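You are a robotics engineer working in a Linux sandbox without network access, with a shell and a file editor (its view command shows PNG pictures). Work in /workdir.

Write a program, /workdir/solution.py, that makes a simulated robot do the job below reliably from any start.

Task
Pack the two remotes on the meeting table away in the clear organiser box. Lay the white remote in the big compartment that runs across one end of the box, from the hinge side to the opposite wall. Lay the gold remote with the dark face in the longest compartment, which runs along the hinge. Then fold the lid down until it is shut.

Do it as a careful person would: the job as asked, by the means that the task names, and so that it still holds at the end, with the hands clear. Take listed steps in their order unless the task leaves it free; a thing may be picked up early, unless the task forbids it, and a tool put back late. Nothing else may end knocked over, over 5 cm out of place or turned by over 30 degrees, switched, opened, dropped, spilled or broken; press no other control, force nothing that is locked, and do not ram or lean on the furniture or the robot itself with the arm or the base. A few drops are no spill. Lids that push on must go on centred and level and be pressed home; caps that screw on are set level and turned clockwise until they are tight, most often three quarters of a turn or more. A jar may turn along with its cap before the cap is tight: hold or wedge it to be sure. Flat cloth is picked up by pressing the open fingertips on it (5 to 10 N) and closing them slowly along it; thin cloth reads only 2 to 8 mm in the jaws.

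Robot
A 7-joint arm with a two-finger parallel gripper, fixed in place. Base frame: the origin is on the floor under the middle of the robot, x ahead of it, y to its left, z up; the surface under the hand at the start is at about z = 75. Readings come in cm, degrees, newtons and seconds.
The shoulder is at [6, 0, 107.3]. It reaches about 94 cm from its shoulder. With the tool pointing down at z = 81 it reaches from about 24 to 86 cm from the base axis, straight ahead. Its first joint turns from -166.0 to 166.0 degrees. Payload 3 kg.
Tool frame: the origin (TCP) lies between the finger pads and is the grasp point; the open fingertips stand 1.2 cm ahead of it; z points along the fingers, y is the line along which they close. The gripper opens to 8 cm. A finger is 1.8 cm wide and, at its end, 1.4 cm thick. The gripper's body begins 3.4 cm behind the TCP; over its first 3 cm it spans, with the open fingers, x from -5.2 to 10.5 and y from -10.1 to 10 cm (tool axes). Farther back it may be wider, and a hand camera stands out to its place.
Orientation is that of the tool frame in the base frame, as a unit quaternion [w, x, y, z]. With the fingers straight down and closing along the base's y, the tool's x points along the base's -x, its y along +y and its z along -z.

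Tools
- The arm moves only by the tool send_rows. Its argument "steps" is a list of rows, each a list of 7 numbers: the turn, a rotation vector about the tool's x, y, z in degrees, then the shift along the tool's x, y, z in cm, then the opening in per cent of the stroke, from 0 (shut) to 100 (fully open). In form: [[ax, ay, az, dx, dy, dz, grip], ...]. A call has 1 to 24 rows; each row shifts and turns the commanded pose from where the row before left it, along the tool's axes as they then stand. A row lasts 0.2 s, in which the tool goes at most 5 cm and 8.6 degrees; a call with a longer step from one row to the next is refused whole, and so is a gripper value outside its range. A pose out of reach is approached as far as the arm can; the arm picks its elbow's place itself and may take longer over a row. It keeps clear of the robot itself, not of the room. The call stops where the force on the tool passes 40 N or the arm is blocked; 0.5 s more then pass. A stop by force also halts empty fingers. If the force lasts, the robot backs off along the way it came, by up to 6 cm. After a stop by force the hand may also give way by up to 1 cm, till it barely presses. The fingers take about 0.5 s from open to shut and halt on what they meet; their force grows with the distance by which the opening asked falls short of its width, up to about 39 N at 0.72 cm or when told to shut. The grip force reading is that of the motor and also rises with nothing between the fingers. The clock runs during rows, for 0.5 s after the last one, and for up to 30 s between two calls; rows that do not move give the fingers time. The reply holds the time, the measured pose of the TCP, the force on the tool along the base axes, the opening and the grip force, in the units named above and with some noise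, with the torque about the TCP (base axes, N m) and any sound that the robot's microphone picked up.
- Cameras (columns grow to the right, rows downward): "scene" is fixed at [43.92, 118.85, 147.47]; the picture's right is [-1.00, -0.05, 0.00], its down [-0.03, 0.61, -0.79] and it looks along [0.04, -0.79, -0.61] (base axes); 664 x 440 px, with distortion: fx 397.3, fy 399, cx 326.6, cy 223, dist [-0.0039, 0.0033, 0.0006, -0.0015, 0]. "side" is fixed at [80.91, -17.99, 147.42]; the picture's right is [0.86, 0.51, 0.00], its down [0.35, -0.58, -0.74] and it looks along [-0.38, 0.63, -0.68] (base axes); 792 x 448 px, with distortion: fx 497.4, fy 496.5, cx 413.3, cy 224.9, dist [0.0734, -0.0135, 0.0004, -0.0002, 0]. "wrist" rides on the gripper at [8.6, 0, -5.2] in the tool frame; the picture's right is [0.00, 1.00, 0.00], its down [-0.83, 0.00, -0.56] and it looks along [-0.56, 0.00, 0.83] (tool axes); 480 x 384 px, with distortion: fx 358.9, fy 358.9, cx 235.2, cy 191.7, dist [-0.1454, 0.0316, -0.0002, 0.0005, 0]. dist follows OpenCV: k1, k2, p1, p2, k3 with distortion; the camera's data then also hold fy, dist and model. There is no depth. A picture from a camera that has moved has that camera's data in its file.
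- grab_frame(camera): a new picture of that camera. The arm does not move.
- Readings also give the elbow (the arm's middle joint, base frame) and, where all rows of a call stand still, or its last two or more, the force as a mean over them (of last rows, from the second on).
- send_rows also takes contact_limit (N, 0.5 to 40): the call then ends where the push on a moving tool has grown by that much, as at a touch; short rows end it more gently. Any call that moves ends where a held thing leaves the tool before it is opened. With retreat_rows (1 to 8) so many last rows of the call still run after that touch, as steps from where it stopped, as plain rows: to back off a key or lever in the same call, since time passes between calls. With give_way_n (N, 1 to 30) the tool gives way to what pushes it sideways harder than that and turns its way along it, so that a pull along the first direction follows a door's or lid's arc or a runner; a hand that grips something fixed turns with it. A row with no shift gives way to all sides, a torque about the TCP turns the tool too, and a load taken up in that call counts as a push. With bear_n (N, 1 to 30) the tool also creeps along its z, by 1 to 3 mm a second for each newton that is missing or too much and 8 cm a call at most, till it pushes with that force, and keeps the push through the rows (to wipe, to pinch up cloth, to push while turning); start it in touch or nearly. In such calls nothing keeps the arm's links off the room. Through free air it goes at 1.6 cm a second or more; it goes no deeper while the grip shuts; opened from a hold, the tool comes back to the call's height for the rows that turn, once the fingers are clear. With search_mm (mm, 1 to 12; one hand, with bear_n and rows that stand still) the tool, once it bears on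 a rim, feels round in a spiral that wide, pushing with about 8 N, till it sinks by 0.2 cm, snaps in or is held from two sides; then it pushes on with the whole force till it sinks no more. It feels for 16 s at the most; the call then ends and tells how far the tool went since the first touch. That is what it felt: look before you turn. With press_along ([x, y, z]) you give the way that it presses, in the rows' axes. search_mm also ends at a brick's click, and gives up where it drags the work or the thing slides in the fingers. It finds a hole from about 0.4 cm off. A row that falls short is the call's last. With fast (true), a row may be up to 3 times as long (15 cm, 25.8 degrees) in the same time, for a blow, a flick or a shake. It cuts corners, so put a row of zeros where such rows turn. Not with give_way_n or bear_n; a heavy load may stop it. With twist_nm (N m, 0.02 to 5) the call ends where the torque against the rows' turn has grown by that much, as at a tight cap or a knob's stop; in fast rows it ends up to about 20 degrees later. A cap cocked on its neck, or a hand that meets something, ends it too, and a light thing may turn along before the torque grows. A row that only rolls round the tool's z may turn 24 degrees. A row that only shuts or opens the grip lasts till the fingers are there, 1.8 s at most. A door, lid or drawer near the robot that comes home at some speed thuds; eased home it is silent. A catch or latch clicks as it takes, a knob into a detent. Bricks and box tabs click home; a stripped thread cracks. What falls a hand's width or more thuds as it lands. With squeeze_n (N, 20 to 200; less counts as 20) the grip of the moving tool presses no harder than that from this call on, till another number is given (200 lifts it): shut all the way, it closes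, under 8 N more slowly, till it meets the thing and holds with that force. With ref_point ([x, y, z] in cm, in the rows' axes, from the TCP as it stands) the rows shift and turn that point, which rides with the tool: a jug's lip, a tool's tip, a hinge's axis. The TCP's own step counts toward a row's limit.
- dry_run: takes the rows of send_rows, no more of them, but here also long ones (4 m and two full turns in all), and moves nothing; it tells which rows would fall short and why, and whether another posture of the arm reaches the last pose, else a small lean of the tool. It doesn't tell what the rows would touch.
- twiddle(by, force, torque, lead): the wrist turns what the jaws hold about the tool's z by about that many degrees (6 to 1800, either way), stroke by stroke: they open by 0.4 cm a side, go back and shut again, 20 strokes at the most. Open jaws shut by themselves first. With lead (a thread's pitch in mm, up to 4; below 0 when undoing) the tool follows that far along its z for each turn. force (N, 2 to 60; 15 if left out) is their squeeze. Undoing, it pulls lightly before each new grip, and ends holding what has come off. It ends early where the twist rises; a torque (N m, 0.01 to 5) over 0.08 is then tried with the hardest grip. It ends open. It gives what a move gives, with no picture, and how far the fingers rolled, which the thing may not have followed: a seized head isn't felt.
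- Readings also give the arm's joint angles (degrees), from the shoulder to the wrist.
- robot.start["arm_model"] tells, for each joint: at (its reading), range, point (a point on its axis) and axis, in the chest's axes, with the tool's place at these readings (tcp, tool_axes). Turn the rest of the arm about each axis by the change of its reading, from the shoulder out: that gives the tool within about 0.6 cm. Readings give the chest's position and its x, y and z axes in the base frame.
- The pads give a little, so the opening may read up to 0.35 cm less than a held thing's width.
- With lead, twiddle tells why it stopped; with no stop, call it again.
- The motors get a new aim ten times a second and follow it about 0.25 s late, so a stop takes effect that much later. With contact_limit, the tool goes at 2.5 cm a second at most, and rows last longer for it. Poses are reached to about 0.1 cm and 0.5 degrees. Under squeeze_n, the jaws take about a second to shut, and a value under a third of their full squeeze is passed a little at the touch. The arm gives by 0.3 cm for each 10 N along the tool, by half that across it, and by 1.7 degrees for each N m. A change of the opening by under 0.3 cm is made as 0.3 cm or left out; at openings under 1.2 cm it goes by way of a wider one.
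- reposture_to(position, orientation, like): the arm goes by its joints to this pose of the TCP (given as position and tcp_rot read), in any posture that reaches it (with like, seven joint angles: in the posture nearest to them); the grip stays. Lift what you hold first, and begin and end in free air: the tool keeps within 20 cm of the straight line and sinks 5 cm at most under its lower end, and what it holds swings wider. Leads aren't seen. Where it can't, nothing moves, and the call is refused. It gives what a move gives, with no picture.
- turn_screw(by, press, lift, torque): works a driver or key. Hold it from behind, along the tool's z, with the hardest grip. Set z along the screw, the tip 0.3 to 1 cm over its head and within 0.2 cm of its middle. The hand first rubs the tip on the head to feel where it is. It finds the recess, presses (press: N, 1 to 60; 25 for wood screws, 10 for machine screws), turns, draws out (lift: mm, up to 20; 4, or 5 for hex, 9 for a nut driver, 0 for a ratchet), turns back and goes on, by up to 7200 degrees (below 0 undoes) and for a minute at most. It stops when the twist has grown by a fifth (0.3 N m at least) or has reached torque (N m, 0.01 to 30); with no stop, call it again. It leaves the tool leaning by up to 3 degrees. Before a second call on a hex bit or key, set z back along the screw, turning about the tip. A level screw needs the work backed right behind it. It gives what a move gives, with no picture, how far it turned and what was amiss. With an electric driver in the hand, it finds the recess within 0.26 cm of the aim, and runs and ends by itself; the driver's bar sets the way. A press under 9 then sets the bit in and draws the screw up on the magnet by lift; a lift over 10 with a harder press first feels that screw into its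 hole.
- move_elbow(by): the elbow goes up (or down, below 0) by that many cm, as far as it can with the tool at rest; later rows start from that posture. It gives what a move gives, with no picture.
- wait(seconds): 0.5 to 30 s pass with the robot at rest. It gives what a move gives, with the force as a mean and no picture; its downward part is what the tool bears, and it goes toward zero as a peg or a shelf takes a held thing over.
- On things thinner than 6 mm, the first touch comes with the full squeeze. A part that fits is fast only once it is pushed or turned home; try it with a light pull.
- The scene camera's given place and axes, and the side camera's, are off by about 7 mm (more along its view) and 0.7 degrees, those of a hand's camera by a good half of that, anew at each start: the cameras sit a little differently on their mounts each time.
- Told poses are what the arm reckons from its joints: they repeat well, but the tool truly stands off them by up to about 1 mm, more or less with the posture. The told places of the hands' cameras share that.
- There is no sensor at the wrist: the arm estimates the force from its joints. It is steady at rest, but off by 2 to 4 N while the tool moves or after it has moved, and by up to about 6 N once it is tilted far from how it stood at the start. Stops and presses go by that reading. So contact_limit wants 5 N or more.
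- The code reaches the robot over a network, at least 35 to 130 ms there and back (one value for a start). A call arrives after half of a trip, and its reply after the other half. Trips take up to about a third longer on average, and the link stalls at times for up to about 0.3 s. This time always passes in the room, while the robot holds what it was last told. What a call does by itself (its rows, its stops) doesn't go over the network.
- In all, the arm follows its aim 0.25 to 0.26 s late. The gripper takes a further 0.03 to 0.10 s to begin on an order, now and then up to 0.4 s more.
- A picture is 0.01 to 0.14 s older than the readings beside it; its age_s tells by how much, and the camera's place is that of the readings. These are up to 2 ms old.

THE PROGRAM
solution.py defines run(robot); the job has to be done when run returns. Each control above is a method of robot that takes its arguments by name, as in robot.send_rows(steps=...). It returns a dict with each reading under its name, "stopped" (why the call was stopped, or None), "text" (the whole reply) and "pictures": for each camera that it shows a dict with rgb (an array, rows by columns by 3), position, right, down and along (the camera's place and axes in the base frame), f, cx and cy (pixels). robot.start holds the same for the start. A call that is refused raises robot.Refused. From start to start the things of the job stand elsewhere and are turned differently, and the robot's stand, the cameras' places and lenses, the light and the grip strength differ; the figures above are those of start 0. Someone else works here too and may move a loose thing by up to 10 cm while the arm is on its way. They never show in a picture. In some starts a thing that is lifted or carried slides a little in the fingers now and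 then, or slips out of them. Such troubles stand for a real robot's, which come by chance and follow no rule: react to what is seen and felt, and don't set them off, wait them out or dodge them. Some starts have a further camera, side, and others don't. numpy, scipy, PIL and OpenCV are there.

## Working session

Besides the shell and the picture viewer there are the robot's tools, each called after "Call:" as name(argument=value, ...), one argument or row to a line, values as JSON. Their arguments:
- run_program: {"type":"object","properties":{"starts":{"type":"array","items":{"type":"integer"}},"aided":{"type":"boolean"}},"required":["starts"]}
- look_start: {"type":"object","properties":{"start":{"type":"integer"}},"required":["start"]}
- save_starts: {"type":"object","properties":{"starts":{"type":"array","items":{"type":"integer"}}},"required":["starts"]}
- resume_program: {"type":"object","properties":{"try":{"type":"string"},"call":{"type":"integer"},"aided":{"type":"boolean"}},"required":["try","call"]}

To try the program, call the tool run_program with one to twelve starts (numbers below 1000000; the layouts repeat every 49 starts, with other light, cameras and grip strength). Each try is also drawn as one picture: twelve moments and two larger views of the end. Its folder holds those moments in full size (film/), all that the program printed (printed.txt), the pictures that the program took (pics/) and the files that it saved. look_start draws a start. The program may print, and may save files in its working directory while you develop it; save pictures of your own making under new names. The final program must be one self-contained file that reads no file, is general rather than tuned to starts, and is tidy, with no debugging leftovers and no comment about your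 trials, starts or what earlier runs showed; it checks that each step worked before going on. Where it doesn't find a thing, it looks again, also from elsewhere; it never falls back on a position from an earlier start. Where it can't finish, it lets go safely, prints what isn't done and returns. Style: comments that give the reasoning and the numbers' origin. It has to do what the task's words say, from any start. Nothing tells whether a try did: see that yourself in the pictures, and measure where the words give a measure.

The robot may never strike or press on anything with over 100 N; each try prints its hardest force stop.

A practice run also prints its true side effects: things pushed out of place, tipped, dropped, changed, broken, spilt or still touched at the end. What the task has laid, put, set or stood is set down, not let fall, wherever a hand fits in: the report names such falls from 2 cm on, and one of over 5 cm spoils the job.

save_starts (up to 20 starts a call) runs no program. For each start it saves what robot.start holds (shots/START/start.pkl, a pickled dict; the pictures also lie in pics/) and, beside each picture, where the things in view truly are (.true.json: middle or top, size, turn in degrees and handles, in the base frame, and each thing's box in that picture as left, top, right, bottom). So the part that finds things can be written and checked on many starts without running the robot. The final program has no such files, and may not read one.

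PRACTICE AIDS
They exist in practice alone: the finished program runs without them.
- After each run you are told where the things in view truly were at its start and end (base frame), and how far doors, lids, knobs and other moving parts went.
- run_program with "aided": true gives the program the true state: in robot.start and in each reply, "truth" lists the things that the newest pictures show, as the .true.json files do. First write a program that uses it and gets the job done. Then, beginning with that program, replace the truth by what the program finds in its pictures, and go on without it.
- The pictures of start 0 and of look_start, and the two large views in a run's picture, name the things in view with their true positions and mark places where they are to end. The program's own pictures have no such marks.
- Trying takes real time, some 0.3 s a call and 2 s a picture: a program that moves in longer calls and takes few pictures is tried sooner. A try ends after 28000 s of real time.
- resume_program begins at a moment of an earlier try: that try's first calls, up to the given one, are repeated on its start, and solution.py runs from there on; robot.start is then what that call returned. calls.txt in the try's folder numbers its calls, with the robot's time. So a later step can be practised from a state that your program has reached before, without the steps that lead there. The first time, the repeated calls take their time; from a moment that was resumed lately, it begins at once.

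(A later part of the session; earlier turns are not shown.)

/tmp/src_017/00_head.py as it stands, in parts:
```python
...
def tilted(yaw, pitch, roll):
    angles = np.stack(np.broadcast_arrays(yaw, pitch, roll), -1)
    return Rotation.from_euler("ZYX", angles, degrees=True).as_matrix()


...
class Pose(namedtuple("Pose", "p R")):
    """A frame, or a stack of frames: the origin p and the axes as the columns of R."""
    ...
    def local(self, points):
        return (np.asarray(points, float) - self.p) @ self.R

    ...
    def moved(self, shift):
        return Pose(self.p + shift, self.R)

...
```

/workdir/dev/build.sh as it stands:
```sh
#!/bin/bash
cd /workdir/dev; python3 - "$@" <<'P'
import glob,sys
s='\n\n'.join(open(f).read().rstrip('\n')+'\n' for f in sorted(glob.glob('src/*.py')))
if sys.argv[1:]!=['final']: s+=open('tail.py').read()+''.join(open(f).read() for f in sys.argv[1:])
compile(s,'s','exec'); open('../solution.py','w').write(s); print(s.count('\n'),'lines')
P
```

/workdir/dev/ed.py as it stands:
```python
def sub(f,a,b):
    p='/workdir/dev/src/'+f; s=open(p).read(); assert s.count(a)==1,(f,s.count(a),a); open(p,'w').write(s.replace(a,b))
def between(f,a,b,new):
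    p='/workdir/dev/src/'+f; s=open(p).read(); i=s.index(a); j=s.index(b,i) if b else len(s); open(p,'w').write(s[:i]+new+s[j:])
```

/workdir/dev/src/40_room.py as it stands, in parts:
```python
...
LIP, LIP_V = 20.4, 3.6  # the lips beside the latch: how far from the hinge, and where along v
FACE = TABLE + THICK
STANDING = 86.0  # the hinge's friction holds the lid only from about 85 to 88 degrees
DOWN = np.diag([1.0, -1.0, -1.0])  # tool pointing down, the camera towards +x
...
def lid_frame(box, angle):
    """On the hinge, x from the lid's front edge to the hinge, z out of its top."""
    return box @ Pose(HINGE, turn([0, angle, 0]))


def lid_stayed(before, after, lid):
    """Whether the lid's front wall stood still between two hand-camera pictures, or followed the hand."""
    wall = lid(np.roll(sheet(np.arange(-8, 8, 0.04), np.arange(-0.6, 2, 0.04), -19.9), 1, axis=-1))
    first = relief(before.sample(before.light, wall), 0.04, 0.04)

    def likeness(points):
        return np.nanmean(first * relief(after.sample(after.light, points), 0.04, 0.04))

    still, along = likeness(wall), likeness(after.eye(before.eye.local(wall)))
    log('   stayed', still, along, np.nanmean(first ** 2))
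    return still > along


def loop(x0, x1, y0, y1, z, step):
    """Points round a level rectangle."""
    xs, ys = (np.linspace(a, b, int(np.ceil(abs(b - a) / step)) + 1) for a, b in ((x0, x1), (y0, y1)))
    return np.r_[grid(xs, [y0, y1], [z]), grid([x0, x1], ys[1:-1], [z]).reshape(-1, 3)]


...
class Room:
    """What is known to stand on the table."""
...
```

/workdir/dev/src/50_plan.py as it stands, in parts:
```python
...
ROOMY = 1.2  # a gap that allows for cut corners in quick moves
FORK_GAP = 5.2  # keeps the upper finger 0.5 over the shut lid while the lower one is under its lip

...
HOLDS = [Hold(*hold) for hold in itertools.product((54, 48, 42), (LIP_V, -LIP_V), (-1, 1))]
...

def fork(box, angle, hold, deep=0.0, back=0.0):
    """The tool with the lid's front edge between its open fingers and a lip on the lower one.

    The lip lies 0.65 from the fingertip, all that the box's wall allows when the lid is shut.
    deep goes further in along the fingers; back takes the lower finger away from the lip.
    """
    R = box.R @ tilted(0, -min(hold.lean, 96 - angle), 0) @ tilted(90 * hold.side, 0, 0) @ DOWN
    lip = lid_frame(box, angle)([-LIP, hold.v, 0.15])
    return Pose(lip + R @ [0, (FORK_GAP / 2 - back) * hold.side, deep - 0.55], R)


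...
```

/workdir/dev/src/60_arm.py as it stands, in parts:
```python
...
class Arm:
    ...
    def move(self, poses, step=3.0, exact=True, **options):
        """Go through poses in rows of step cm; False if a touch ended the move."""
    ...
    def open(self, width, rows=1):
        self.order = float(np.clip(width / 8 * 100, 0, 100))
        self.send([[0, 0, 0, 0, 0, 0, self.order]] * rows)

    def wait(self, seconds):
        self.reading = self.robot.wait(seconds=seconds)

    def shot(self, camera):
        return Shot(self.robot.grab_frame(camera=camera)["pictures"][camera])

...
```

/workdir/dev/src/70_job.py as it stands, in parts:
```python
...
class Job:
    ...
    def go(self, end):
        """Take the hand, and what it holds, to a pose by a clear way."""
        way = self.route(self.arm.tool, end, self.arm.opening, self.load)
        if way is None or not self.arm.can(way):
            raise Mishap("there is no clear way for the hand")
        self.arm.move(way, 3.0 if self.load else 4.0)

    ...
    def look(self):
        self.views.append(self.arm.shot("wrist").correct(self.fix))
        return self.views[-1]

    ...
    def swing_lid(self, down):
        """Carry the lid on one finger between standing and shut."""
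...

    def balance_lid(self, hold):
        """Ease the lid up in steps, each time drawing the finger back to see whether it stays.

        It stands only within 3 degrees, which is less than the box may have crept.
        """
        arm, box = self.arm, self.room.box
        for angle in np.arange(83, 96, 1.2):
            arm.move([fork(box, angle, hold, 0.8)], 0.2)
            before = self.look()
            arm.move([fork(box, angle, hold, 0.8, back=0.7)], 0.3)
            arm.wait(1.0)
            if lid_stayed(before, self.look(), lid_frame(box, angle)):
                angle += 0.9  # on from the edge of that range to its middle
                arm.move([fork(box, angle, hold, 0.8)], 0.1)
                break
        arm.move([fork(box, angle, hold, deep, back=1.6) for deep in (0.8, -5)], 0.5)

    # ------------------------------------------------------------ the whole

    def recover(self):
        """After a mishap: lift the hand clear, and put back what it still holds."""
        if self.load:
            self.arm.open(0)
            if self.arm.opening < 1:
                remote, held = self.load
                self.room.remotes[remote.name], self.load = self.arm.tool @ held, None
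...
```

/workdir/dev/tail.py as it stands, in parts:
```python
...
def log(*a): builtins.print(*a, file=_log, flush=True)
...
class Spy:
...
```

```bash
cd /workdir/runs; grep -e ' lid ' -e stayed -e hold -e thud -e dry -e '>>' $(ls -d 0* | tail -1)/log.txt | cut -d'|' -f1 | cut -c1-170
```

```text
     lid -0.0 box [61.7 31.3] -5 
   hold Hold(lean=54, v=3.6, side=-1)
     lid 2.4 box [61.8 31.3] -5 
     lid 4.8 box [62.  31.2] -5 
     lid 45.7 box [62.2 31.2] -6 
     lid 61.9 box [63.4 31.3] -7 
     lid 56.8 box [63.6 31.3] -7 
     lid 55.0 box [63.6 31.2] -7 
     lid 54.9 box [63.6 31.2] -7 
   stayed 0.065446064 0.48764145 0.50324166
     lid 58.5 box [63.6 31.2] -7 
     lid 54.7 box [63.7 31.2] -7 
     lid 54.7 box [63.8 31.2] -7 
   stayed 0.03026815 0.4819314 0.51374024
     lid 57.8 box [63.8 31.3] -7 
     lid 55.7 box [63.8 31.3] -7 
     lid 55.8 box [63.8 31.3] -7 
   stayed 0.01759991 0.4904131 0.5064971
     lid 55.1 box [63.9 31.2] -7 
     lid 58.1 box [63.7 31.3] -7 
     lid 57.8 box [63.8 31.3] -7 
   stayed 0.015537545 0.49342567 0.5108349
     lid 55.2 box [64.  31.2] -7 
     lid 55.4 box [63.9 31.2] -7 
     lid 55.5 box [63.9 31.2] -7 
   stayed 0.010891275 0.4980698 0.51605
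     lid 60.4 box [63.9 31.2] -7 
     lid 52.6 box [64.2 31.2] -7 
   stayed 0.048763443 0.48959157 0.5252256
     lid 57.9 box [64.  31.2] -7 
     lid 53.3 box [64.2 31.3] -7 
     lid 53.5 box [64.2 31.3] -7 
   stayed 0.06654022 0.4986808 0.51874125
     lid 58.4 box [64.1 31.3] -7 
     lid 53.8 box [64.2 31.3] -7 
     lid 53.5 box [64.3 31.3] -7 
   stayed 0.06685031 0.49623016 0.52173567
     lid 56.5 box [64.3 31.3] -7 
     lid 52.2 box [64.4 31.2] -7 
     lid 52.3 box [64.4 31.2] -7 
   stayed 0.118534975 0.4934101 0.5224648
     lid 58.7 box [64.2 31.3] -7 
     lid 52.4 box [64.5 31.2] -7 
     lid 52.5 box [64.5 31.2] -7 
   stayed 0.072602786 0.5026627 0.5267425
     lid 56.7 box [64.4 31.3] -7 
     lid 52.0 box [64.6 31.3] -7 
   stayed 0.0773323 0.5089668 0.5312303
     lid 87.2 box [63.  31.5] -7 
   hold Hold(lean=54, v=3.6, side=-1)
     lid 43.8 box [63.  31.5] -7 
     lid 4.9 box [63.  31.5] -7 
#79 t303.2  swing_lid n22 p[51.9, 36.37, 82.87] F[1.1, 1.0, -0.7] w5.2 q[31, 28, 14, 126, -109, 46, 56]  thud 
     lid -0.0 box [63.1 31.4] -7 
   hold Hold(lean=54, v=3.6, side=-1)
     lid 2.8 box [63.1 31.4] -7 
     lid 5.0 box [63.1 31.4] -7 
     lid 45.8 box [63.4 31.4] -7 
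     lid 63.6 box [64.5 31.4] -8 
     lid 56.3 box [64.8 31.4] -8 
     lid 53.7 box [64.9 31.4] -8 
   stayed 0.012541922 0.4984526 0.51409227
     lid 59.8 box [64.8 31.4] -8 
     lid 56.9 box [64.8 31.4] -8 
     lid 57.0 box [64.8 31.4] -8 
   stayed 0.02806128 0.49427202 0.51200056
     lid 57.2 box [65.  31.4] -8 
     lid 56.7 box [64.9 31.5] -8 
     lid 56.9 box [64.9 31.5] -8 
   stayed 0.03457847 0.49361774 0.5101603
     lid 57.2 box [65.  31.4] -8 
     lid 55.8 box [65.  31.4] -8 
     lid 55.9 box [65.  31.4] -8 
   stayed 0.09130938 0.501408 0.5100552
     lid 57.5 box [65.1 31.4] -8 
     lid 55.9 box [65.1 31.4] -8 
   stayed 0.0843083 0.5003063 0.509222
     lid 56.1 box [65.3 31.4] -8 
     lid 56.3 box [65.2 31.5] -8 
     lid 56.4 box [65.2 31.5] -8 
   stayed -0.0099577 0.5149248 0.52635115
     lid 56.4 box [65.3 31.4] -8 
     lid 57.4 box [65.2 31.4] -8 
     lid 57.9 box [65.2 31.5] -8 
   stayed 0.030626351 0.49874872 0.52376765
     lid 54.7 box [65.5 31.4] -8 
     lid 57.8 box [65.2 31.5] -8 
     lid 57.9 box [65.2 31.5] -8 
   stayed 0.03924206 0.5067042 0.5287105
     lid 54.6 box [65.6 31.4] -8 
     lid 55.2 box [65.4 31.4] -8 
     lid 55.3 box [65.4 31.4] -8 
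   stayed 0.016359322 0.52234036 0.5345372
     lid 58.3 box [65.4 31.5] -8 
     lid 54.2 box [65.6 31.4] -8 
     lid 54.9 box [65.5 31.5] -8 
   stayed 0.08284733 0.51225615 0.52413356
     lid 53.7 box [65.8 31.4] -8 
     lid 54.3 box [65.7 31.5] -8 
     lid 54.5 box [65.6 31.5] -8 
   stayed 0.044927135 0.52025545 0.53165996
     lid 88.0 box [64.2 31.7] -8 
   hold Hold(lean=54, v=3.6, side=-1)
     lid 43.3 box [64.2 31.7] -8 
     lid 5.4 box [64.2 31.7] -8 
     lid -0.0 box [64.3 31.7] -8 
```

View /workdir/runs/022_start46/film.png

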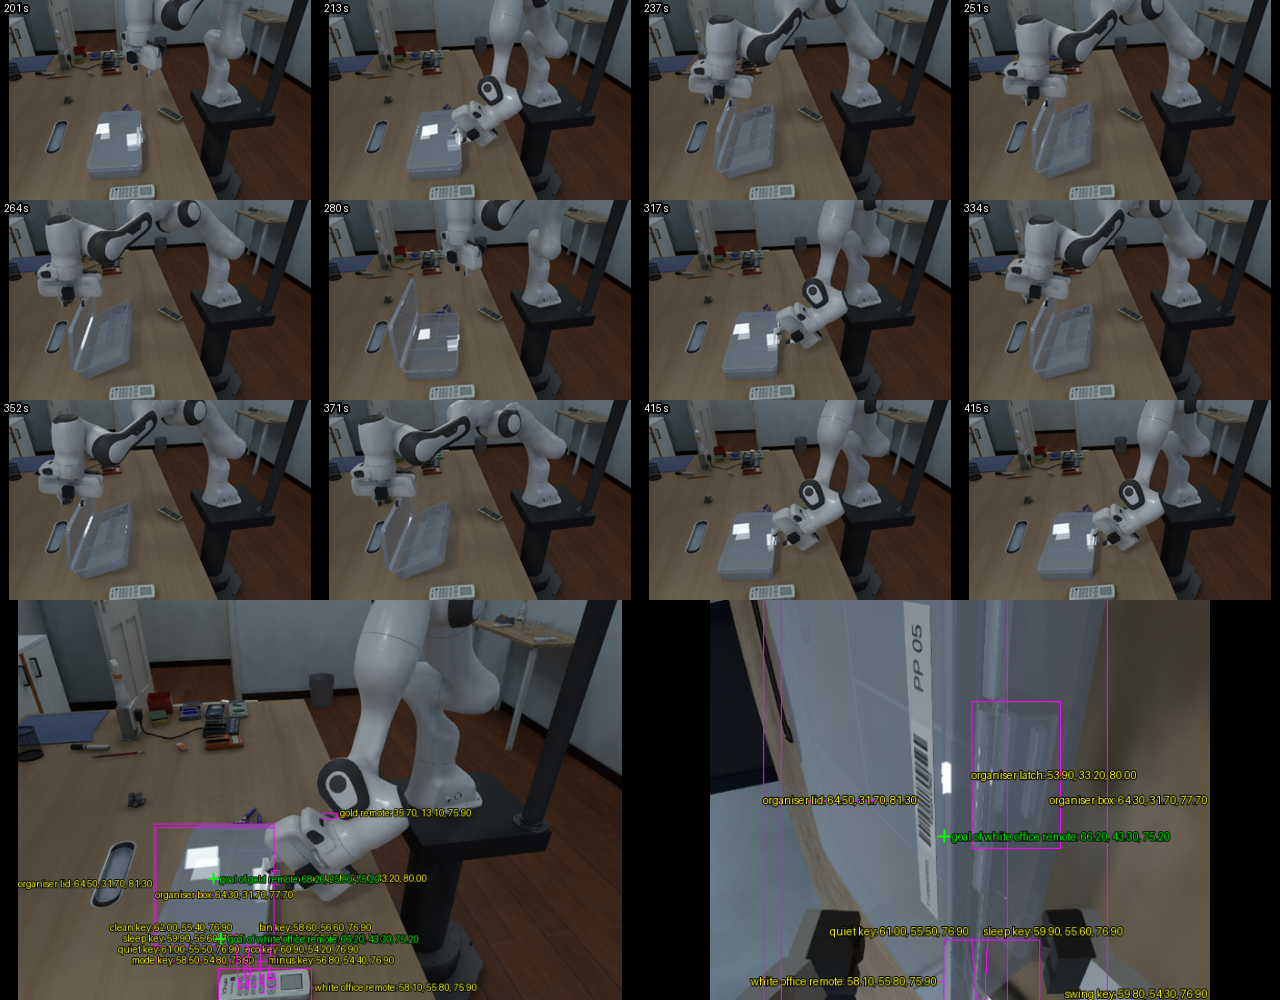

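```bash
cd /workdir/dev; cat > x3.py <<'P'

def run(robot):
    robot = Spy(robot); job = Job(robot); arm = job.arm
    job.look()
    box = robot.box(); job.room = Room(box, 0)
    def st(*tag):
        b = robot.box(); log('ST', *tag, robot.T['organiser lid']['now'], box.local(b.p)[:2], round(b.yaw - box.yaw, 1), robot.T["organiser's left compartment"]['top'][2], robot.last.get('heard'))
    arm.open(FORK_GAP); hold = HOLDS[0]
    for top in (80, 45):
        box = robot.box()
        a0 = fork(box, -3, hold, -0.1)
        job.go(a0.moved(box.R @ [-3, 0, 1.5])); arm.move([a0.moved(box.R @ [-1.5, 0, 0]), a0], 0.4); st('under')
        for a in (0, 3, 6, 12, 22, 32, 45, 55, 65, 72, 80):
            if a <= top: arm.move([fork(box, a, hold, -0.1)], 0.7); st(a)
        for d in np.arange(-0.2, -1.2, -0.1):
            arm.move([fork(box, top, hold, d)], 0.7); st(top, round(d, 1))
            if robot.T['organiser lid']['now'] < 1: break
        arm.move([fork(box, top, hold, -5)], 1)
P
./build.sh x3.py
```

```text
1482 lines
```

Call:
resume_program(
  try="019_start46",
  call=98,
  aided=true,
)

```text
start 46: the program ran to its end; ended at 252 s after 40 calls; force stops 0; side effects: none; picture: runs/023_start46/film.png
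truly, at the start (base frame, cm): white office remote middle [74.8, 41.5, 75.9], turned 169.0 degrees; organiser's left compartment top [58.7, 42.7, 75.2], turned -90.0 degrees; gold remote middle [35.7, 13.1, 75.9], turned 35.0 degrees; organiser's long back compartment top [63.2, 25.8, 75.2], turned -90.0 degrees; organiser lid middle [69.1, 31.0, 90.4], turned to 86.0 degrees (shut 0.0, open 191.0)
truly, at the end (base frame, cm): white office remote middle [58.1, 55.8, 75.9], turned 85.0 degrees; organiser's left compartment top [64.2, 42.8, 75.2], turned -96.0 degrees; gold remote middle [35.7, 13.1, 75.9], turned 35.0 degrees; organiser's long back compartment top [66.8, 25.5, 75.2], turned -96.0 degrees; organiser lid middle [62.9, 31.2, 81.3], turned to -0.0 degrees (shut 0.0, open 191.0); organiser latch middle [52.3, 32.3, 80.0], turned to 25.8 degrees (shut 0.0, open 80.0); organiser box middle [62.7, 31.2, 77.7], turned -96.0 degrees; minus key middle [56.8, 54.4, 76.9], slid to -0.0 (shut 0.0, open 0.1); swing key middle [59.8, 54.3, 76.9], slid to -0.0 (shut 0.0, open 0.1); eco key middle [60.9, 54.2, 76.9], slid to -0.0 (shut 0.0, open 0.1); mode key middle [58.5, 54.8, 76.9], slid to -0.0 (shut 0.0, open 0.1); timer key middle [61.9, 54.2, 76.9], slid to -0.0 (shut 0.0, open 0.1); power key middle [56.9, 55.9, 76.9], slid to -0.0 (shut 0.0, open 0.1); sleep key middle [59.9, 55.6, 76.9], slid to -0.0 (shut 0.0, open 0.1); quiet key middle [61.0, 55.5, 76.9], slid to -0.0 (shut 0.0, open 0.1); clean key middle [62.0, 55.4, 76.9], slid to -0.0 (shut 0.0, open 0.1)
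truly, parts that move: organiser lid turns from 0 (shut) to 191 (open) degrees: 86 at the start, -0 to 86 on the way, -0 at the end; organiser latch turns from 0 (shut) to 80 (open) degrees: 26 at the start, 25.8 to 26 on the way, 25.8 at the end; minus key slides from 0 (shut) to 1 (open) mm: -0 at the start, -0 to -0 on the way, -0 at the end; swing key slides from 0 (shut) to 1 (open) mm: -0 at the start, -0 to -0 on the way, -0 at the end; mode key slides from 0 (shut) to 1 (open) mm: -0 at the start, -0 to -0 on the way, -0 at the end; eco key slides from 0 (shut) to 1 (open) mm: -0 at the start, -0 to -0 on the way, -0 at the end; timer key slides from 0 (shut) to 1 (open) mm: -0 at the start, -0 to -0 on the way, -0 at the end; power key slides from 0 (shut) to 1 (open) mm: -0 at the start, -0 to -0 on the way, -0 at the end
```

```bash
cd /workdir/runs; grep -e '^ST' $(ls -d 0* | tail -1)/log.txt | cut -c1-140
```

```text
ST under -0.0 [0. 0.] 0.0 75.2 None
ST 0 -0.0 [0. 0.] 0.0 75.2 None
ST 3 3.0 [0.13 0.01] 0.0 75.2 None
ST 6 5.9 [0.2  0.02] 0.0 75.2 None
ST 12 11.6 [0.27 0.02] 0.0 75.2 None
ST 22 21.8 [ 0.37 -0.03] 0.0 75.2 None
ST 32 31.6 [ 0.37 -0.03] 0.0 75.2 None
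ST 45 44.7 [0.33 0.06] -1.0 75.2 None
ST 55 54.6 [0.33 0.06] -1.0 75.2 None
ST 65 64.1 [0.44 0.03] -1.0 75.2 None
ST 72 71.2 [0.47 0.03] -1.0 75.2 None
ST 80 78.8 [0.54 0.04] -1.0 75.2 None
ST 80 -0.2 78.9 [0.54 0.04] -1.0 75.2 None
ST 80 -0.3 78.6 [0.54 0.04] -1.0 75.2 None
ST 80 -0.4 78.8 [0.54 0.04] -1.0 75.2 None
ST 80 -0.5 78.7 [0.54 0.04] -1.0 75.2 None
ST 80 -0.6 78.7 [0.54 0.04] -1.0 75.2 None
ST 80 -0.7 70.4 [0.54 0.04] -1.0 75.2 None
ST 80 -0.8 -0.0 [0.54 0.04] -1.0 75.2 thud
ST under -0.0 [0. 0.] 0.0 75.2 None
ST 0 0.1 [0. 0.] 0.0 75.2 None
ST 3 3.2 [0.13 0.01] 0.0 75.2 None
ST 6 5.9 [0.13 0.01] 0.0 75.2 None
ST 12 11.6 [ 0.2  -0.01] 0.0 75.2 None
ST 22 21.7 [ 0.31 -0.03] 0.0 75.2 None
ST 32 31.8 [ 0.37 -0.03] 0.0 75.2 None
ST 45 44.9 [ 0.37 -0.03] 0.0 75.2 None
ST 45 -0.2 44.6 [ 0.37 -0.03] 0.0 75.2 None
ST 45 -0.3 44.7 [ 0.37 -0.03] 0.0 75.2 None
ST 45 -0.4 44.6 [ 0.37 -0.03] 0.0 75.2 None
ST 45 -0.5 9.2 [ 0.37 -0.03] 0.0 75.2 None
ST 45 -0.6 -0.0 [ 0.37 -0.03] 0.0 75.2 thud
```

```bash
cd /workdir/dev; python3 - <<'P'
from ed import *
between('50_plan.py','def fork',None,'''def fork(box, angle, hold, deep, back=0.0):
    """The tool with the lid's front edge between its open fingers and a lip on the lower one.

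    The lip is a ledge 0.6 wide on the lid's wall.  With deep 0 the fingertip just reaches that
    wall; more goes further in along the fingers.  back takes the lower finger off the lip.
    """
    R = box.R @ tilted(0, -min(hold.lean, 96 - angle), 0) @ tilted(90 * hold.side, 0, 0) @ DOWN
    lip = lid_frame(box, angle)([-LIP, hold.v, 0.15])
    return Pose(lip + R @ [0, (FORK_GAP / 2 - back) * hold.side, deep - 0.62], R)


def plan_swing(box, hold, down):
    """The way from above the standing lid to before the shut one, or from there nearly up.

    The lid clings to the pad and the box slides very easily, so the finger keeps to the lip's
    circle.  Going down it starts deep, for the upper finger to tip the lid by its top face.
    Going up it must not press on the lid's wall, which would tip the box backwards.
    """
    angles = np.r_[-3, 0, 2, 5, np.linspace(8, STANDING if down else 82, 14)]
    depths = np.interp(angles, *(([2, 8, 50, 73], [0.05, 0.6, 0.6, 1.6]) if down else ([45, 72], [0, SHY])))
    arc = [fork(box, angle, hold, deep) for angle, deep in zip(angles, depths)]
    way = [arc[0].moved(box.R @ [-3, 0, 1.5]), arc[0].moved(box.R @ [-1.5, 0, 0]), *arc]
    if down:
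        return [fork(box, STANDING, hold, deep, back=1.6) for deep in (-5, depths[-1])] + way[::-1]
    return way
''')
sub('50_plan.py','''FORK_GAP = 5.2''','''SHY = -0.15  # a depth at which the fingertip carries the lip but keeps off the lid's wall
FORK_GAP = 5.2''')
J='70_job.py'
s=open('src/'+J).read().replace('hold, 0.8','hold, SHY').replace('in (0.8, -5)','in (SHY, -5)').replace('np.arange(83, 96, 1.2)','np.arange(84, 92, 1.2)'); open('src/'+J,'w').write(s)
P
cat > x3.py <<'P'

def run(robot):
    robot = Spy(robot); job = Job(robot); arm = job.arm
    job.look()
    job.room = Room(robot.box(), 0); job.fix = np.array([0.09,0.06,-0.2,-0.23,0.43,-0.29])
    for down in (False, True, False, True, False):
        job.swing_lid(down)
P
./build.sh x3.py
```

```text
1472 lines
```

Call:
resume_program(
  try="019_start46",
  call=98,
  aided=true,
)

```text
start 46: the program ran to its end; ended at 416 s after 141 calls; force stops 0; side effects: none; picture: runs/024_start46/film.png
truly, at the start (base frame, cm): white office remote middle [74.8, 41.5, 75.9], turned 169.0 degrees; organiser's left compartment top [58.7, 42.7, 75.2], turned -90.0 degrees; gold remote middle [35.7, 13.1, 75.9], turned 35.0 degrees; organiser's long back compartment top [63.2, 25.8, 75.2], turned -90.0 degrees; organiser lid middle [69.1, 31.0, 90.4], turned to 86.0 degrees (shut 0.0, open 191.0)
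truly, at the end (base frame, cm): white office remote middle [58.1, 55.8, 75.9], turned 85.0 degrees; organiser's left compartment top [64.4, 42.9, 75.2], turned -96.0 degrees; gold remote middle [35.7, 13.1, 75.9], turned 35.0 degrees; organiser's long back compartment top [66.9, 25.7, 75.2], turned -96.0 degrees; organiser lid middle [63.0, 31.3, 81.3], turned to -0.0 degrees (shut 0.0, open 191.0); organiser box middle [62.8, 31.3, 77.7], turned -96.0 degrees; organiser latch middle [52.4, 32.5, 80.0], turned to 25.6 degrees (shut 0.0, open 80.0); timer key middle [61.9, 54.2, 76.9], slid to -0.0 (shut 0.0, open 0.1); eco key middle [60.9, 54.2, 76.9], slid to -0.0 (shut 0.0, open 0.1); clean key middle [62.0, 55.4, 76.9], slid to -0.0 (shut 0.0, open 0.1); swing key middle [59.8, 54.3, 76.9], slid to -0.0 (shut 0.0, open 0.1); quiet key middle [61.0, 55.5, 76.9], slid to -0.0 (shut 0.0, open 0.1); sleep key middle [59.9, 55.6, 76.9], slid to -0.0 (shut 0.0, open 0.1); lock key middle [62.2, 56.7, 76.9], slid to -0.0 (shut 0.0, open 0.1); mode key middle [58.5, 54.8, 76.9], slid to -0.0 (shut 0.0, open 0.1); light key middle [61.1, 56.8, 76.9], slid to -0.0 (shut 0.0, open 0.1)
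truly, parts that move: organiser lid turns from 0 (shut) to 191 (open) degrees: 86 at the start, -0 to 90.6 on the way, -0 at the end; organiser latch turns from 0 (shut) to 80 (open) degrees: 26 at the start, 25.6 to 26 on the way, 25.6 at the end; minus key slides from 0 (shut) to 1 (open) mm: -0 at the start, -0 to -0 on the way, -0 at the end; swing key slides from 0 (shut) to 1 (open) mm: -0 at the start, -0 to -0 on the way, -0 at the end; mode key slides from 0 (shut) to 1 (open) mm: -0 at the start, -0 to -0 on the way, -0 at the end; eco key slides from 0 (shut) to 1 (open) mm: -0 at the start, -0 to -0 on the way, -0 at the end; timer key slides from 0 (shut) to 1 (open) mm: -0 at the start, -0 to -0 on the way, -0 at the end; power key slides from 0 (shut) to 1 (open) mm: -0 at the start, -0 to -0 on the way, -0 at the end
```

```bash
cd /workdir/runs; grep -e ' lid ' -e stayed -e hold -e thud -e dry -e '>>' $(ls -d 0* | tail -1)/log.txt | cut -d'|' -f1 | cut -c1-170 | tr -s ' ' | tr '\n' ';'
```

```text
 lid -0.0 box [61.7 31.3] -5 ; hold Hold(lean=54, v=3.6, side=-1); lid 3.0 box [61.8 31.3] -5 ; lid 4.9 box [62. 31.3] -6 ; lid 45.7 box [62.1 31.3] -6 ; lid 81.1 box [62.1 31.2] -6 ; lid 83.4 box [62.1 31.2] -6 ; lid 81.7 box [62.1 31.2] -6 ; stayed 0.0301485 0.3450988 0.42332807; lid 84.3 box [62.1 31.2] -6 ; lid 82.6 box [62.2 31.2] -6 ; lid 82.5 box [62.2 31.2] -6 ; stayed 0.03347493 0.3618074 0.40345383; lid 85.6 box [62.2 31.2] -6 ; lid 83.3 box [62.2 31.3] -6 ; stayed 0.0063094595 0.36449346 0.4264713; lid 86.8 box [62.2 31.3] -6 ; lid 84.8 box [62.2 31.3] -6 ; stayed 0.016645448 0.38152426 0.41685128; lid 87.6 box [62.2 31.3] -6 ; lid 86.0 box [62.2 31.3] -6 ; stayed 0.04138873 0.35424903 0.39849803; lid 89.1 box [62.2 31.3] -6 ; lid 86.9 box [62.2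 31.3] -6 ; stayed 0.010709246 0.36675557 0.4162675; lid 90.6 box [62.2 31.3] -6 ; lid 88.2 box [62.2 31.3] -6 ; lid 88.3 box [62.2 31.3] -6 ; stayed -0.0055773784 0.41426504 0.4643954; lid 85.6 box [62.2 31.3] -6 ; hold Hold(lean=54, v=3.6, side=-1); lid 87.6 box [62.2 31.3] -6 ; lid 43.2 box [62.1 31.3] -6 ; lid 5.2 box [62.1 31.2] -6 ; lid -0.0 box [62.2 31.2] -6 ; hold Hold(lean=54, v=3.6, side=-1); lid 3.5 box [62.2 31.2] -6 ; lid 5.1 box [62.3 31.3] -6 ; lid 45.7 box [62.5 31.2] -6 ; lid 81.3 box [62.5 31.2] -6 ; lid 83.6 box [62.5 31.2] -6 ; lid 81.4 box [62.5 31.2] -6 ; stayed 0.0017340301 0.38143057 0.42540044; lid 84.5 box [62.5 31.2] -6 ; lid 83.0 box [62.5 31.3] -6 ; stayed 0.06156527 0.34588984 0.39112273; lid 85.8 box [62.5 31.3] -6 ; lid 84.1 box [62.5 31.3] -6 ; stayed 0.044149473 0.35839763 0.4058941; lid 87.3 box [62.5 31.3] -6 ; lid 85.2 box [62.5 31.3] -6 ; lid 85.3 box [62.5 31.3] -6 ; stayed 0.00339635 0.38677955 0.43892342; lid 88.4 box [62.5 31.3] -6 ; lid 86.4 box [62.5 31.3] -6 ; stayed 0.018667521 0.37629965 0.4240701; lid 89.5 box [62.5 31.3] -6 ; lid 87.9 box [62.5 31.3] -6 ; stayed 0.055798113 0.39643314 0.42621988; lid 90.6 box [62.5 31.3] -6 ; lid 88.8 box [62.5 31.3] -6 ; stayed 0.02120836 0.3802735 0.4208648; lid 85.9 box [62.5 31.3] -6 ; hold Hold(lean=54, v=3.6, side=-1); lid 87.3 box [62.5 31.3] -6 ; lid 43.6 box [62.4 31.3] -6 ; lid 5.2 box [62.4 31.3] -6 ;#120 t376.3 swing_lid n22 p[51.54, 36.17, 82.75] F[1.9, 1.2, -1.5] w5.2 q[46, 27, -2, 126, -107, 41, 58] thud ; lid -0.0 box [62.5 31.3] -6 ; hold Hold(lean=54, v=3.6, side=-1); lid 3.6 box [62.6 31.3] -6 ; lid 5.1 box [62.7 31.3] -6 ; lid 45.6 box [62.8 31.2] -6 ; lid 81.6 box [62.8 31.3] -6 ; lid 83.5 box [62.8 31.3] -6 ; stayed 0.22151737 0.1999484 0.40934318; lid 84.2 box [62.8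 31.3] -6 ;#141 t415.9 balance_lid<swing_lid n14 p[71.43, 34.21, 106.35] F[-0.8, 0.0, 0.3] w5.2 q[15, 31, 18, 80, -18, 62, -47] thud ; lid -0.0 box [62.8 31.3] -6 ;
```

```bash
cd /workdir/dev; cat > x3.py <<'P'

def run(robot):
    robot = Spy(robot); job = Job(robot); arm = job.arm
    job.look()
    box = robot.box(); job.room = Room(box, 0)
    def st(*tag):
        b = robot.box(); log('ST', *tag, robot.T['organiser lid']['now'], box.local(b.p)[:2], round(b.yaw - box.yaw, 1), robot.T["organiser's left compartment"]['top'][2], robot.last.get('heard'))
    arm.open(FORK_GAP); hold = HOLDS[0]
    swing = plan_swing(box, hold, False)
    job.go(swing[0]); arm.move(swing[1:6], 0.3); arm.move(swing[6:], 0.8); st('up')
    box = robot.box()
    for a in (86, 88, 90, 92, 94, 96, 99):
        arm.move([fork(box, a, hold, SHY)], 0.2); st(a, 'pushed'); job.look()
        arm.move([fork(box, a, hold, -2)], 0.3); st(a, 'out'); arm.wait(2); st(a, 'rest')
        now = robot.T['organiser lid']['now']
        if not 70 < now < 110: break
        arm.move([fork(box, now, hold, -2, 1.6), fork(box, now, hold, SHY, 1.6)], 0.5); st('in')
P
./build.sh x3.py
```

```text
1482 lines
```

Call:
resume_program(
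  try="019_start46",
  call=98,
  aided=true,
)

```text
start 46: the program ran to its end; ended at 247 s after 22 calls; force stops 0; side effects: none; picture: runs/025_start46/film.png
truly, at the start (base frame, cm): white office remote middle [74.8, 41.5, 75.9], turned 169.0 degrees; organiser's left compartment top [58.7, 42.7, 75.2], turned -90.0 degrees; gold remote middle [35.7, 13.1, 75.9], turned 35.0 degrees; organiser's long back compartment top [63.2, 25.8, 75.2], turned -90.0 degrees; organiser lid middle [69.1, 31.0, 90.4], turned to 86.0 degrees (shut 0.0, open 191.0)
truly, at the end (base frame, cm): white office remote middle [58.1, 55.8, 75.9], turned 85.0 degrees; organiser's left compartment top [63.7, 42.9, 75.2], turned -96.0 degrees; gold remote middle [35.7, 13.1, 75.9], turned 35.0 degrees; organiser's long back compartment top [66.4, 25.7, 75.2], turned -96.0 degrees; organiser lid middle [82.2, 29.2, 77.2], turned to 191.7 degrees (shut 0.0, open 191.0); organiser box middle [62.3, 31.3, 77.7], turned -96.0 degrees; organiser latch middle [92.9, 28.1, 76.4], turned to 26.1 degrees (shut 0.0, open 80.0); cable port cover middle [90.0, 20.0, 74.4], turned -90.0 degrees; timer key middle [61.9, 54.2, 76.9], slid to -0.0 (shut 0.0, open 0.1); eco key middle [60.9, 54.2, 76.9], slid to -0.0 (shut 0.0, open 0.1); clean key middle [62.0, 55.4, 76.9], slid to -0.0 (shut 0.0, open 0.1); swing key middle [59.8, 54.3, 76.9], slid to -0.0 (shut 0.0, open 0.1); quiet key middle [61.0, 55.5, 76.9], slid to -0.0 (shut 0.0, open 0.1); lock key middle [62.2, 56.7, 76.9], slid to -0.0 (shut 0.0, open 0.1); sleep key middle [59.9, 55.6, 76.9], slid to -0.0 (shut 0.0, open 0.1); mode key middle [58.5, 54.8, 76.9], slid to -0.0 (shut 0.0, open 0.1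)
truly, parts that move: organiser lid turns from 0 (shut) to 191 (open) degrees: 86 at the start, -0 to 191.7 on the way, 191.7 at the end; organiser latch turns from 0 (shut) to 80 (open) degrees: 26 at the start, 25.9 to 26.1 on the way, 26.1 at the end; minus key slides from 0 (shut) to 1 (open) mm: -0 at the start, -0 to -0 on the way, -0 at the end; swing key slides from 0 (shut) to 1 (open) mm: -0 at the start, -0 to -0 on the way, -0 at the end; mode key slides from 0 (shut) to 1 (open) mm: -0 at the start, -0 to -0 on the way, -0 at the end; eco key slides from 0 (shut) to 1 (open) mm: -0 at the start, -0 to -0 on the way, -0 at the end; timer key slides from 0 (shut) to 1 (open) mm: -0 at the start, -0 to -0 on the way, -0 at the end; power key slides from 0 (shut) to 1 (open) mm: -0 at the start, -0 to -0 on the way, -0 at the end
```

```bash
cd /workdir/runs; grep -e '^ST' $(ls -d 0* | tail -1)/log.txt | cut -c1-140
```

```text
ST up 81.1 [0.36 0.09] -1.0 75.2 None
ST 86 pushed 86.3 [0. 0.] 0.0 75.2 None
ST 86 out 86.5 [0. 0.] 0.0 75.2 None
ST 86 rest 86.5 [0. 0.] 0.0 75.2 None
ST in 86.5 [0. 0.] 0.0 75.2 None
ST 88 pushed 88.3 [0.07 0.01] 0.0 75.2 None
ST 88 out 88.3 [0.07 0.01] 0.0 75.2 None
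ST 88 rest 88.3 [0.07 0.01] 0.0 75.2 None
ST in 88.3 [0.07 0.01] 0.0 75.2 None
ST 90 pushed 191.7 [0.1  0.01] 0.0 75.2 None
ST 90 out 191.7 [0.1  0.01] 0.0 75.2 None
ST 90 rest 191.7 [0.1  0.01] 0.0 75.2 None
```

```bash
cd /workdir/runs; grep -e '^#.* t[0-9]' 025_start46/log.txt | sed -n '6,20p' | cut -c1-100; echo; grep -e '^#.* t[0-9].*balance' 024_start46/log.txt | grep -v wait | sed -n '1,16p' | cut -c1-110; cd ../dev; ls ../runs/024_start46 | grep wrist | head -12 | tr '\n' ' ';  ls ../runs/025_start46 | grep wrist
```

```text
#8 t221.1   n19 p[71.98, 34.0, 101.85] F[-0.5, 0.3, 0.4] w5.2 q[7, 34, 28, 85, -28, 55, -42]   
#9 t223.7   n10 p[73.93, 33.67, 101.92] F[-0.2, 0.0, 0.6] w5.2 q[8, 40, 28, 75, -26, 63, -44]   
#11 t225.7   n7 p[73.6, 33.73, 103.7] F[0.5, -0.4, 1.3] w5.2 q[8, 38, 28, 74, -26, 65, -44]   
#12 t228.3 wait wait n0 p[73.61, 33.74, 103.69] F[0.5, -0.4, 1.4] w5.2 q[8, 38, 28, 74, -26, 65, -44
#13 t230.3   n7 p[72.63, 33.8, 101.59] F[-0.6, -0.6, 0.3] w5.2 q[7, 38, 28, 78, -25, 62, -44]   
#14 t233.1   n11 p[74.67, 33.58, 101.89] F[-0.1, -1.3, 0.9] w5.2 q[9, 42, 28, 70, -25, 66, -46]   
#16 t234.9   n6 p[74.36, 33.68, 103.61] F[0.2, -0.3, 0.6] w5.2 q[9, 41, 28, 69, -24, 68, -46]   
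#17 t237.5 wait wait n0 p[74.36, 33.67, 103.61] F[0.2, -0.3, 0.8] w5.2 q[9, 41, 28, 69, -24, 68, -46
#18 t239.5   n7 p[73.3, 33.76, 101.57] F[0.1, 0.3, 0.8] w5.2 q[8, 40, 28, 74, -24, 65, -45]   
#19 t242.2   n11 p[75.38, 33.55, 101.69] F[0.8, -1.0, 1.2] w5.2 q[10, 45, 27, 65, -24, 70, -47]   
#21 t244.3   n7 p[75.28, 33.58, 103.6] F[0.3, -0.5, 0.8] w5.2 q[10, 45, 27, 63, -24, 72, -48]   
#22 t246.8 wait wait n0 p[75.29, 33.57, 103.59] F[0.4, -0.5, 0.7] w5.2 q[10, 45, 27, 63, -24, 72, -4

#13 t224.6  balance_lid<swing_lid n5 p[72.85, 34.01, 101.89] F[0.2, -0.3, 0.7] w5.2 q[7, 37, 28, 80, -27, 59, 
#15 t225.9  balance_lid<swing_lid n3 p[72.14, 34.21, 101.77] F[0.4, 0.2, 1.6] w5.2 q[7, 36, 29, 82, -27, 58, -
#18 t229.3  balance_lid<swing_lid n6 p[73.22, 34.09, 101.89] F[-0.6, 0.3, 1.7] w5.2 q[8, 38, 28, 77, -27, 61, 
#20 t230.5  balance_lid<swing_lid n3 p[72.61, 34.08, 101.82] F[0.0, 0.0, 1.2] w5.2 q[7, 37, 28, 79, -27, 60, -
#23 t234.0  balance_lid<swing_lid n6 p[73.74, 33.99, 101.88] F[-0.3, -1.4, 4.7] w5.2 q[8, 40, 28, 75, -26, 63,
#25 t235.2  balance_lid<swing_lid n3 p[72.94, 34.12, 101.78] F[0.3, -1.0, 3.0] w5.2 q[8, 39, 29, 77, -26, 62, 
#28 t238.8  balance_lid<swing_lid n7 p[74.19, 33.99, 101.85] F[-0.8, -0.5, 3.1] w5.19 q[8, 42, 28, 71, -25, 65
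#30 t240.0  balance_lid<swing_lid n3 p[73.48, 34.05, 101.78] F[-0.4, -0.7, 3.4] w5.2 q[8, 40, 28, 74, -25, 64,
#33 t243.5  balance_lid<swing_lid n6 p[74.48, 33.97, 101.79] F[-0.3, -0.2, 4.4] w5.19 q[9, 43, 28, 69, -25, 68
#35 t244.5  balance_lid<swing_lid n2 p[73.93, 34.04, 101.75] F[0.6, -1.6, 4.0] w5.2 q[8, 42, 28, 70, -25, 67, 
#38 t247.9  balance_lid<swing_lid n6 p[75.0, 33.92, 101.77] F[-0.3, 0.4, 4.9] w5.19 q[9, 45, 28, 65, -24, 70, 
#40 t249.1  balance_lid<swing_lid n3 p[74.3, 33.99, 101.71] F[1.1, 0.9, 6.3] w5.19 q[9, 44, 28, 68, -24, 69, -
#43 t252.6  balance_lid<swing_lid n6 p[75.58, 33.84, 101.74] F[-0.2, -1.2, 6.7] w5.19 q[10, 47, 28, 62, -24, 7
#45 t253.8  balance_lid<swing_lid n3 p[74.81, 33.95, 101.71] F[0.5, -0.8, 8.3] w5.19 q[10, 46, 28, 64, -24, 71
#48 t258.4  balance_lid<swing_lid n12 p[73.49, 34.02, 106.03] F[-0.4, -0.5, -0.1] w5.2 q[10, 42, 29, 64, -22, 
#74 t315.8  balance_lid<swing_lid n5 p[73.27, 34.0, 101.87] F[-1.6, 0.5, 2.3] w5.2 q[15, 36, 17, 79, -20, 58, 
p001_wrist.pkl p005_wrist.pkl p014_wrist.pkl p017_wrist.pkl p019_wrist.pkl p022_wrist.pkl p024_wrist.pkl p027_wrist.pkl p029_wrist.pkl p032_wrist.pkl p034_wrist.pkl p037_wrist.pkl p001_wrist.pkl
p010_wrist.pkl
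p015_wrist.pkl
p020_wrist.pkl
```

```bash
cd /workdir/dev; python3 - <<'P'
from ed import *
between('50_plan.py','def plan_swing',None,'''def plan_swing(box, hold, down):
    """The way from above the standing lid to before the shut one, or the reverse.

    The lid clings to the pad and the box slides very easily, so the finger keeps to the lip's
    circle.  Going down it starts deep, for the upper finger to tip the lid by its top face.
    Going up it keeps off the lid's wall, which would tip the box, and allows for the 0.4 by
    which the empty box creeps; it leaves along the fingers, so as not to drag the lid.
    """
    angles = np.r_[-3, 0, 2, 5, np.linspace(8, STANDING + (-1.5 if down else 0.7), 14)]
    depths = np.interp(angles, *(([2, 8, 50, 73], [0.05, 0.6, 0.6, 1.6]) if down else ([45, 72], [0, -0.18])))
    arc = [fork(box, angle, hold, deep) for angle, deep in zip(angles, depths)]
    way = [arc[0].moved(box.R @ [-3, 0, 1.5]), arc[0].moved(box.R @ [-1.5, 0, 0]), *arc]
    if down:
        return [fork(box, STANDING, hold, deep, back=1.8) for deep in (-5, depths[-1])] + way[::-1]
    return way + [fork(box, angles[-1], hold, deep) for deep in (-1.5, -5)]
''')
sub('50_plan.py','''SHY = -0.15  # a depth at which the fingertip carries the lip but keeps off the lid's wall
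''','')
sub('50_plan.py','ledge 0.6 wide','ledge 0.5 wide')
J='70_job.py'
between(J,'    def balance_lid','    # ------------------------------------------------------------ the whole','')
sub(J,'''            arm.move(swing[6:], 0.8)
            self.balance_lid(hold)
''','''            arm.move(swing[6:-3], 0.8)
            arm.move(swing[-3:-1], 0.25)
            arm.move(swing[-1:], 1.0)
''')
between('60_arm.py','    def wait','    def shot','')
between('40_room.py','def lid_stayed','def loop(','')
sub('40_room.py','from about 85 to 88 degrees','from about 84 to 89 degrees')
P
./build.sh; sed -n '/def swing_lid/,/the whole/p' src/70_job.py
```

```text
1433 lines
    def swing_lid(self, down):
        """Carry the lid on one finger between standing and shut."""
        arm, room = self.arm, self.room
        self.swings += 1
        if self.swings > 6:
            raise GiveUp("the lid does not follow the hand")
        self.inspect()
        for hold in HOLDS:
            swing = plan_swing(room.box, hold, down)
            way = overreach(stack(swing)).max() < -1 and self.route(arm.tool, swing[0], FORK_GAP)
            if way and arm.can(way + swing[1::2] + swing[-1:]):
                break
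        else:
            raise GiveUp("the lid is out of reach")
        log('   hold', hold)
        arm.open(FORK_GAP)
        arm.move(way)
        if down:
            arm.move(swing[1:3], 1.5)
            arm.move(swing[3:-5], 0.8)
            arm.move(swing[-5:], 0.3)
        else:
            arm.move(swing[1:6], 0.3)
            arm.move(swing[6:-3], 0.8)
            arm.move(swing[-3:-1], 0.25)
            arm.move(swing[-1:], 1.0)
        room.lid = 0.0 if down else STANDING

    # ------------------------------------------------------------ the whole
```

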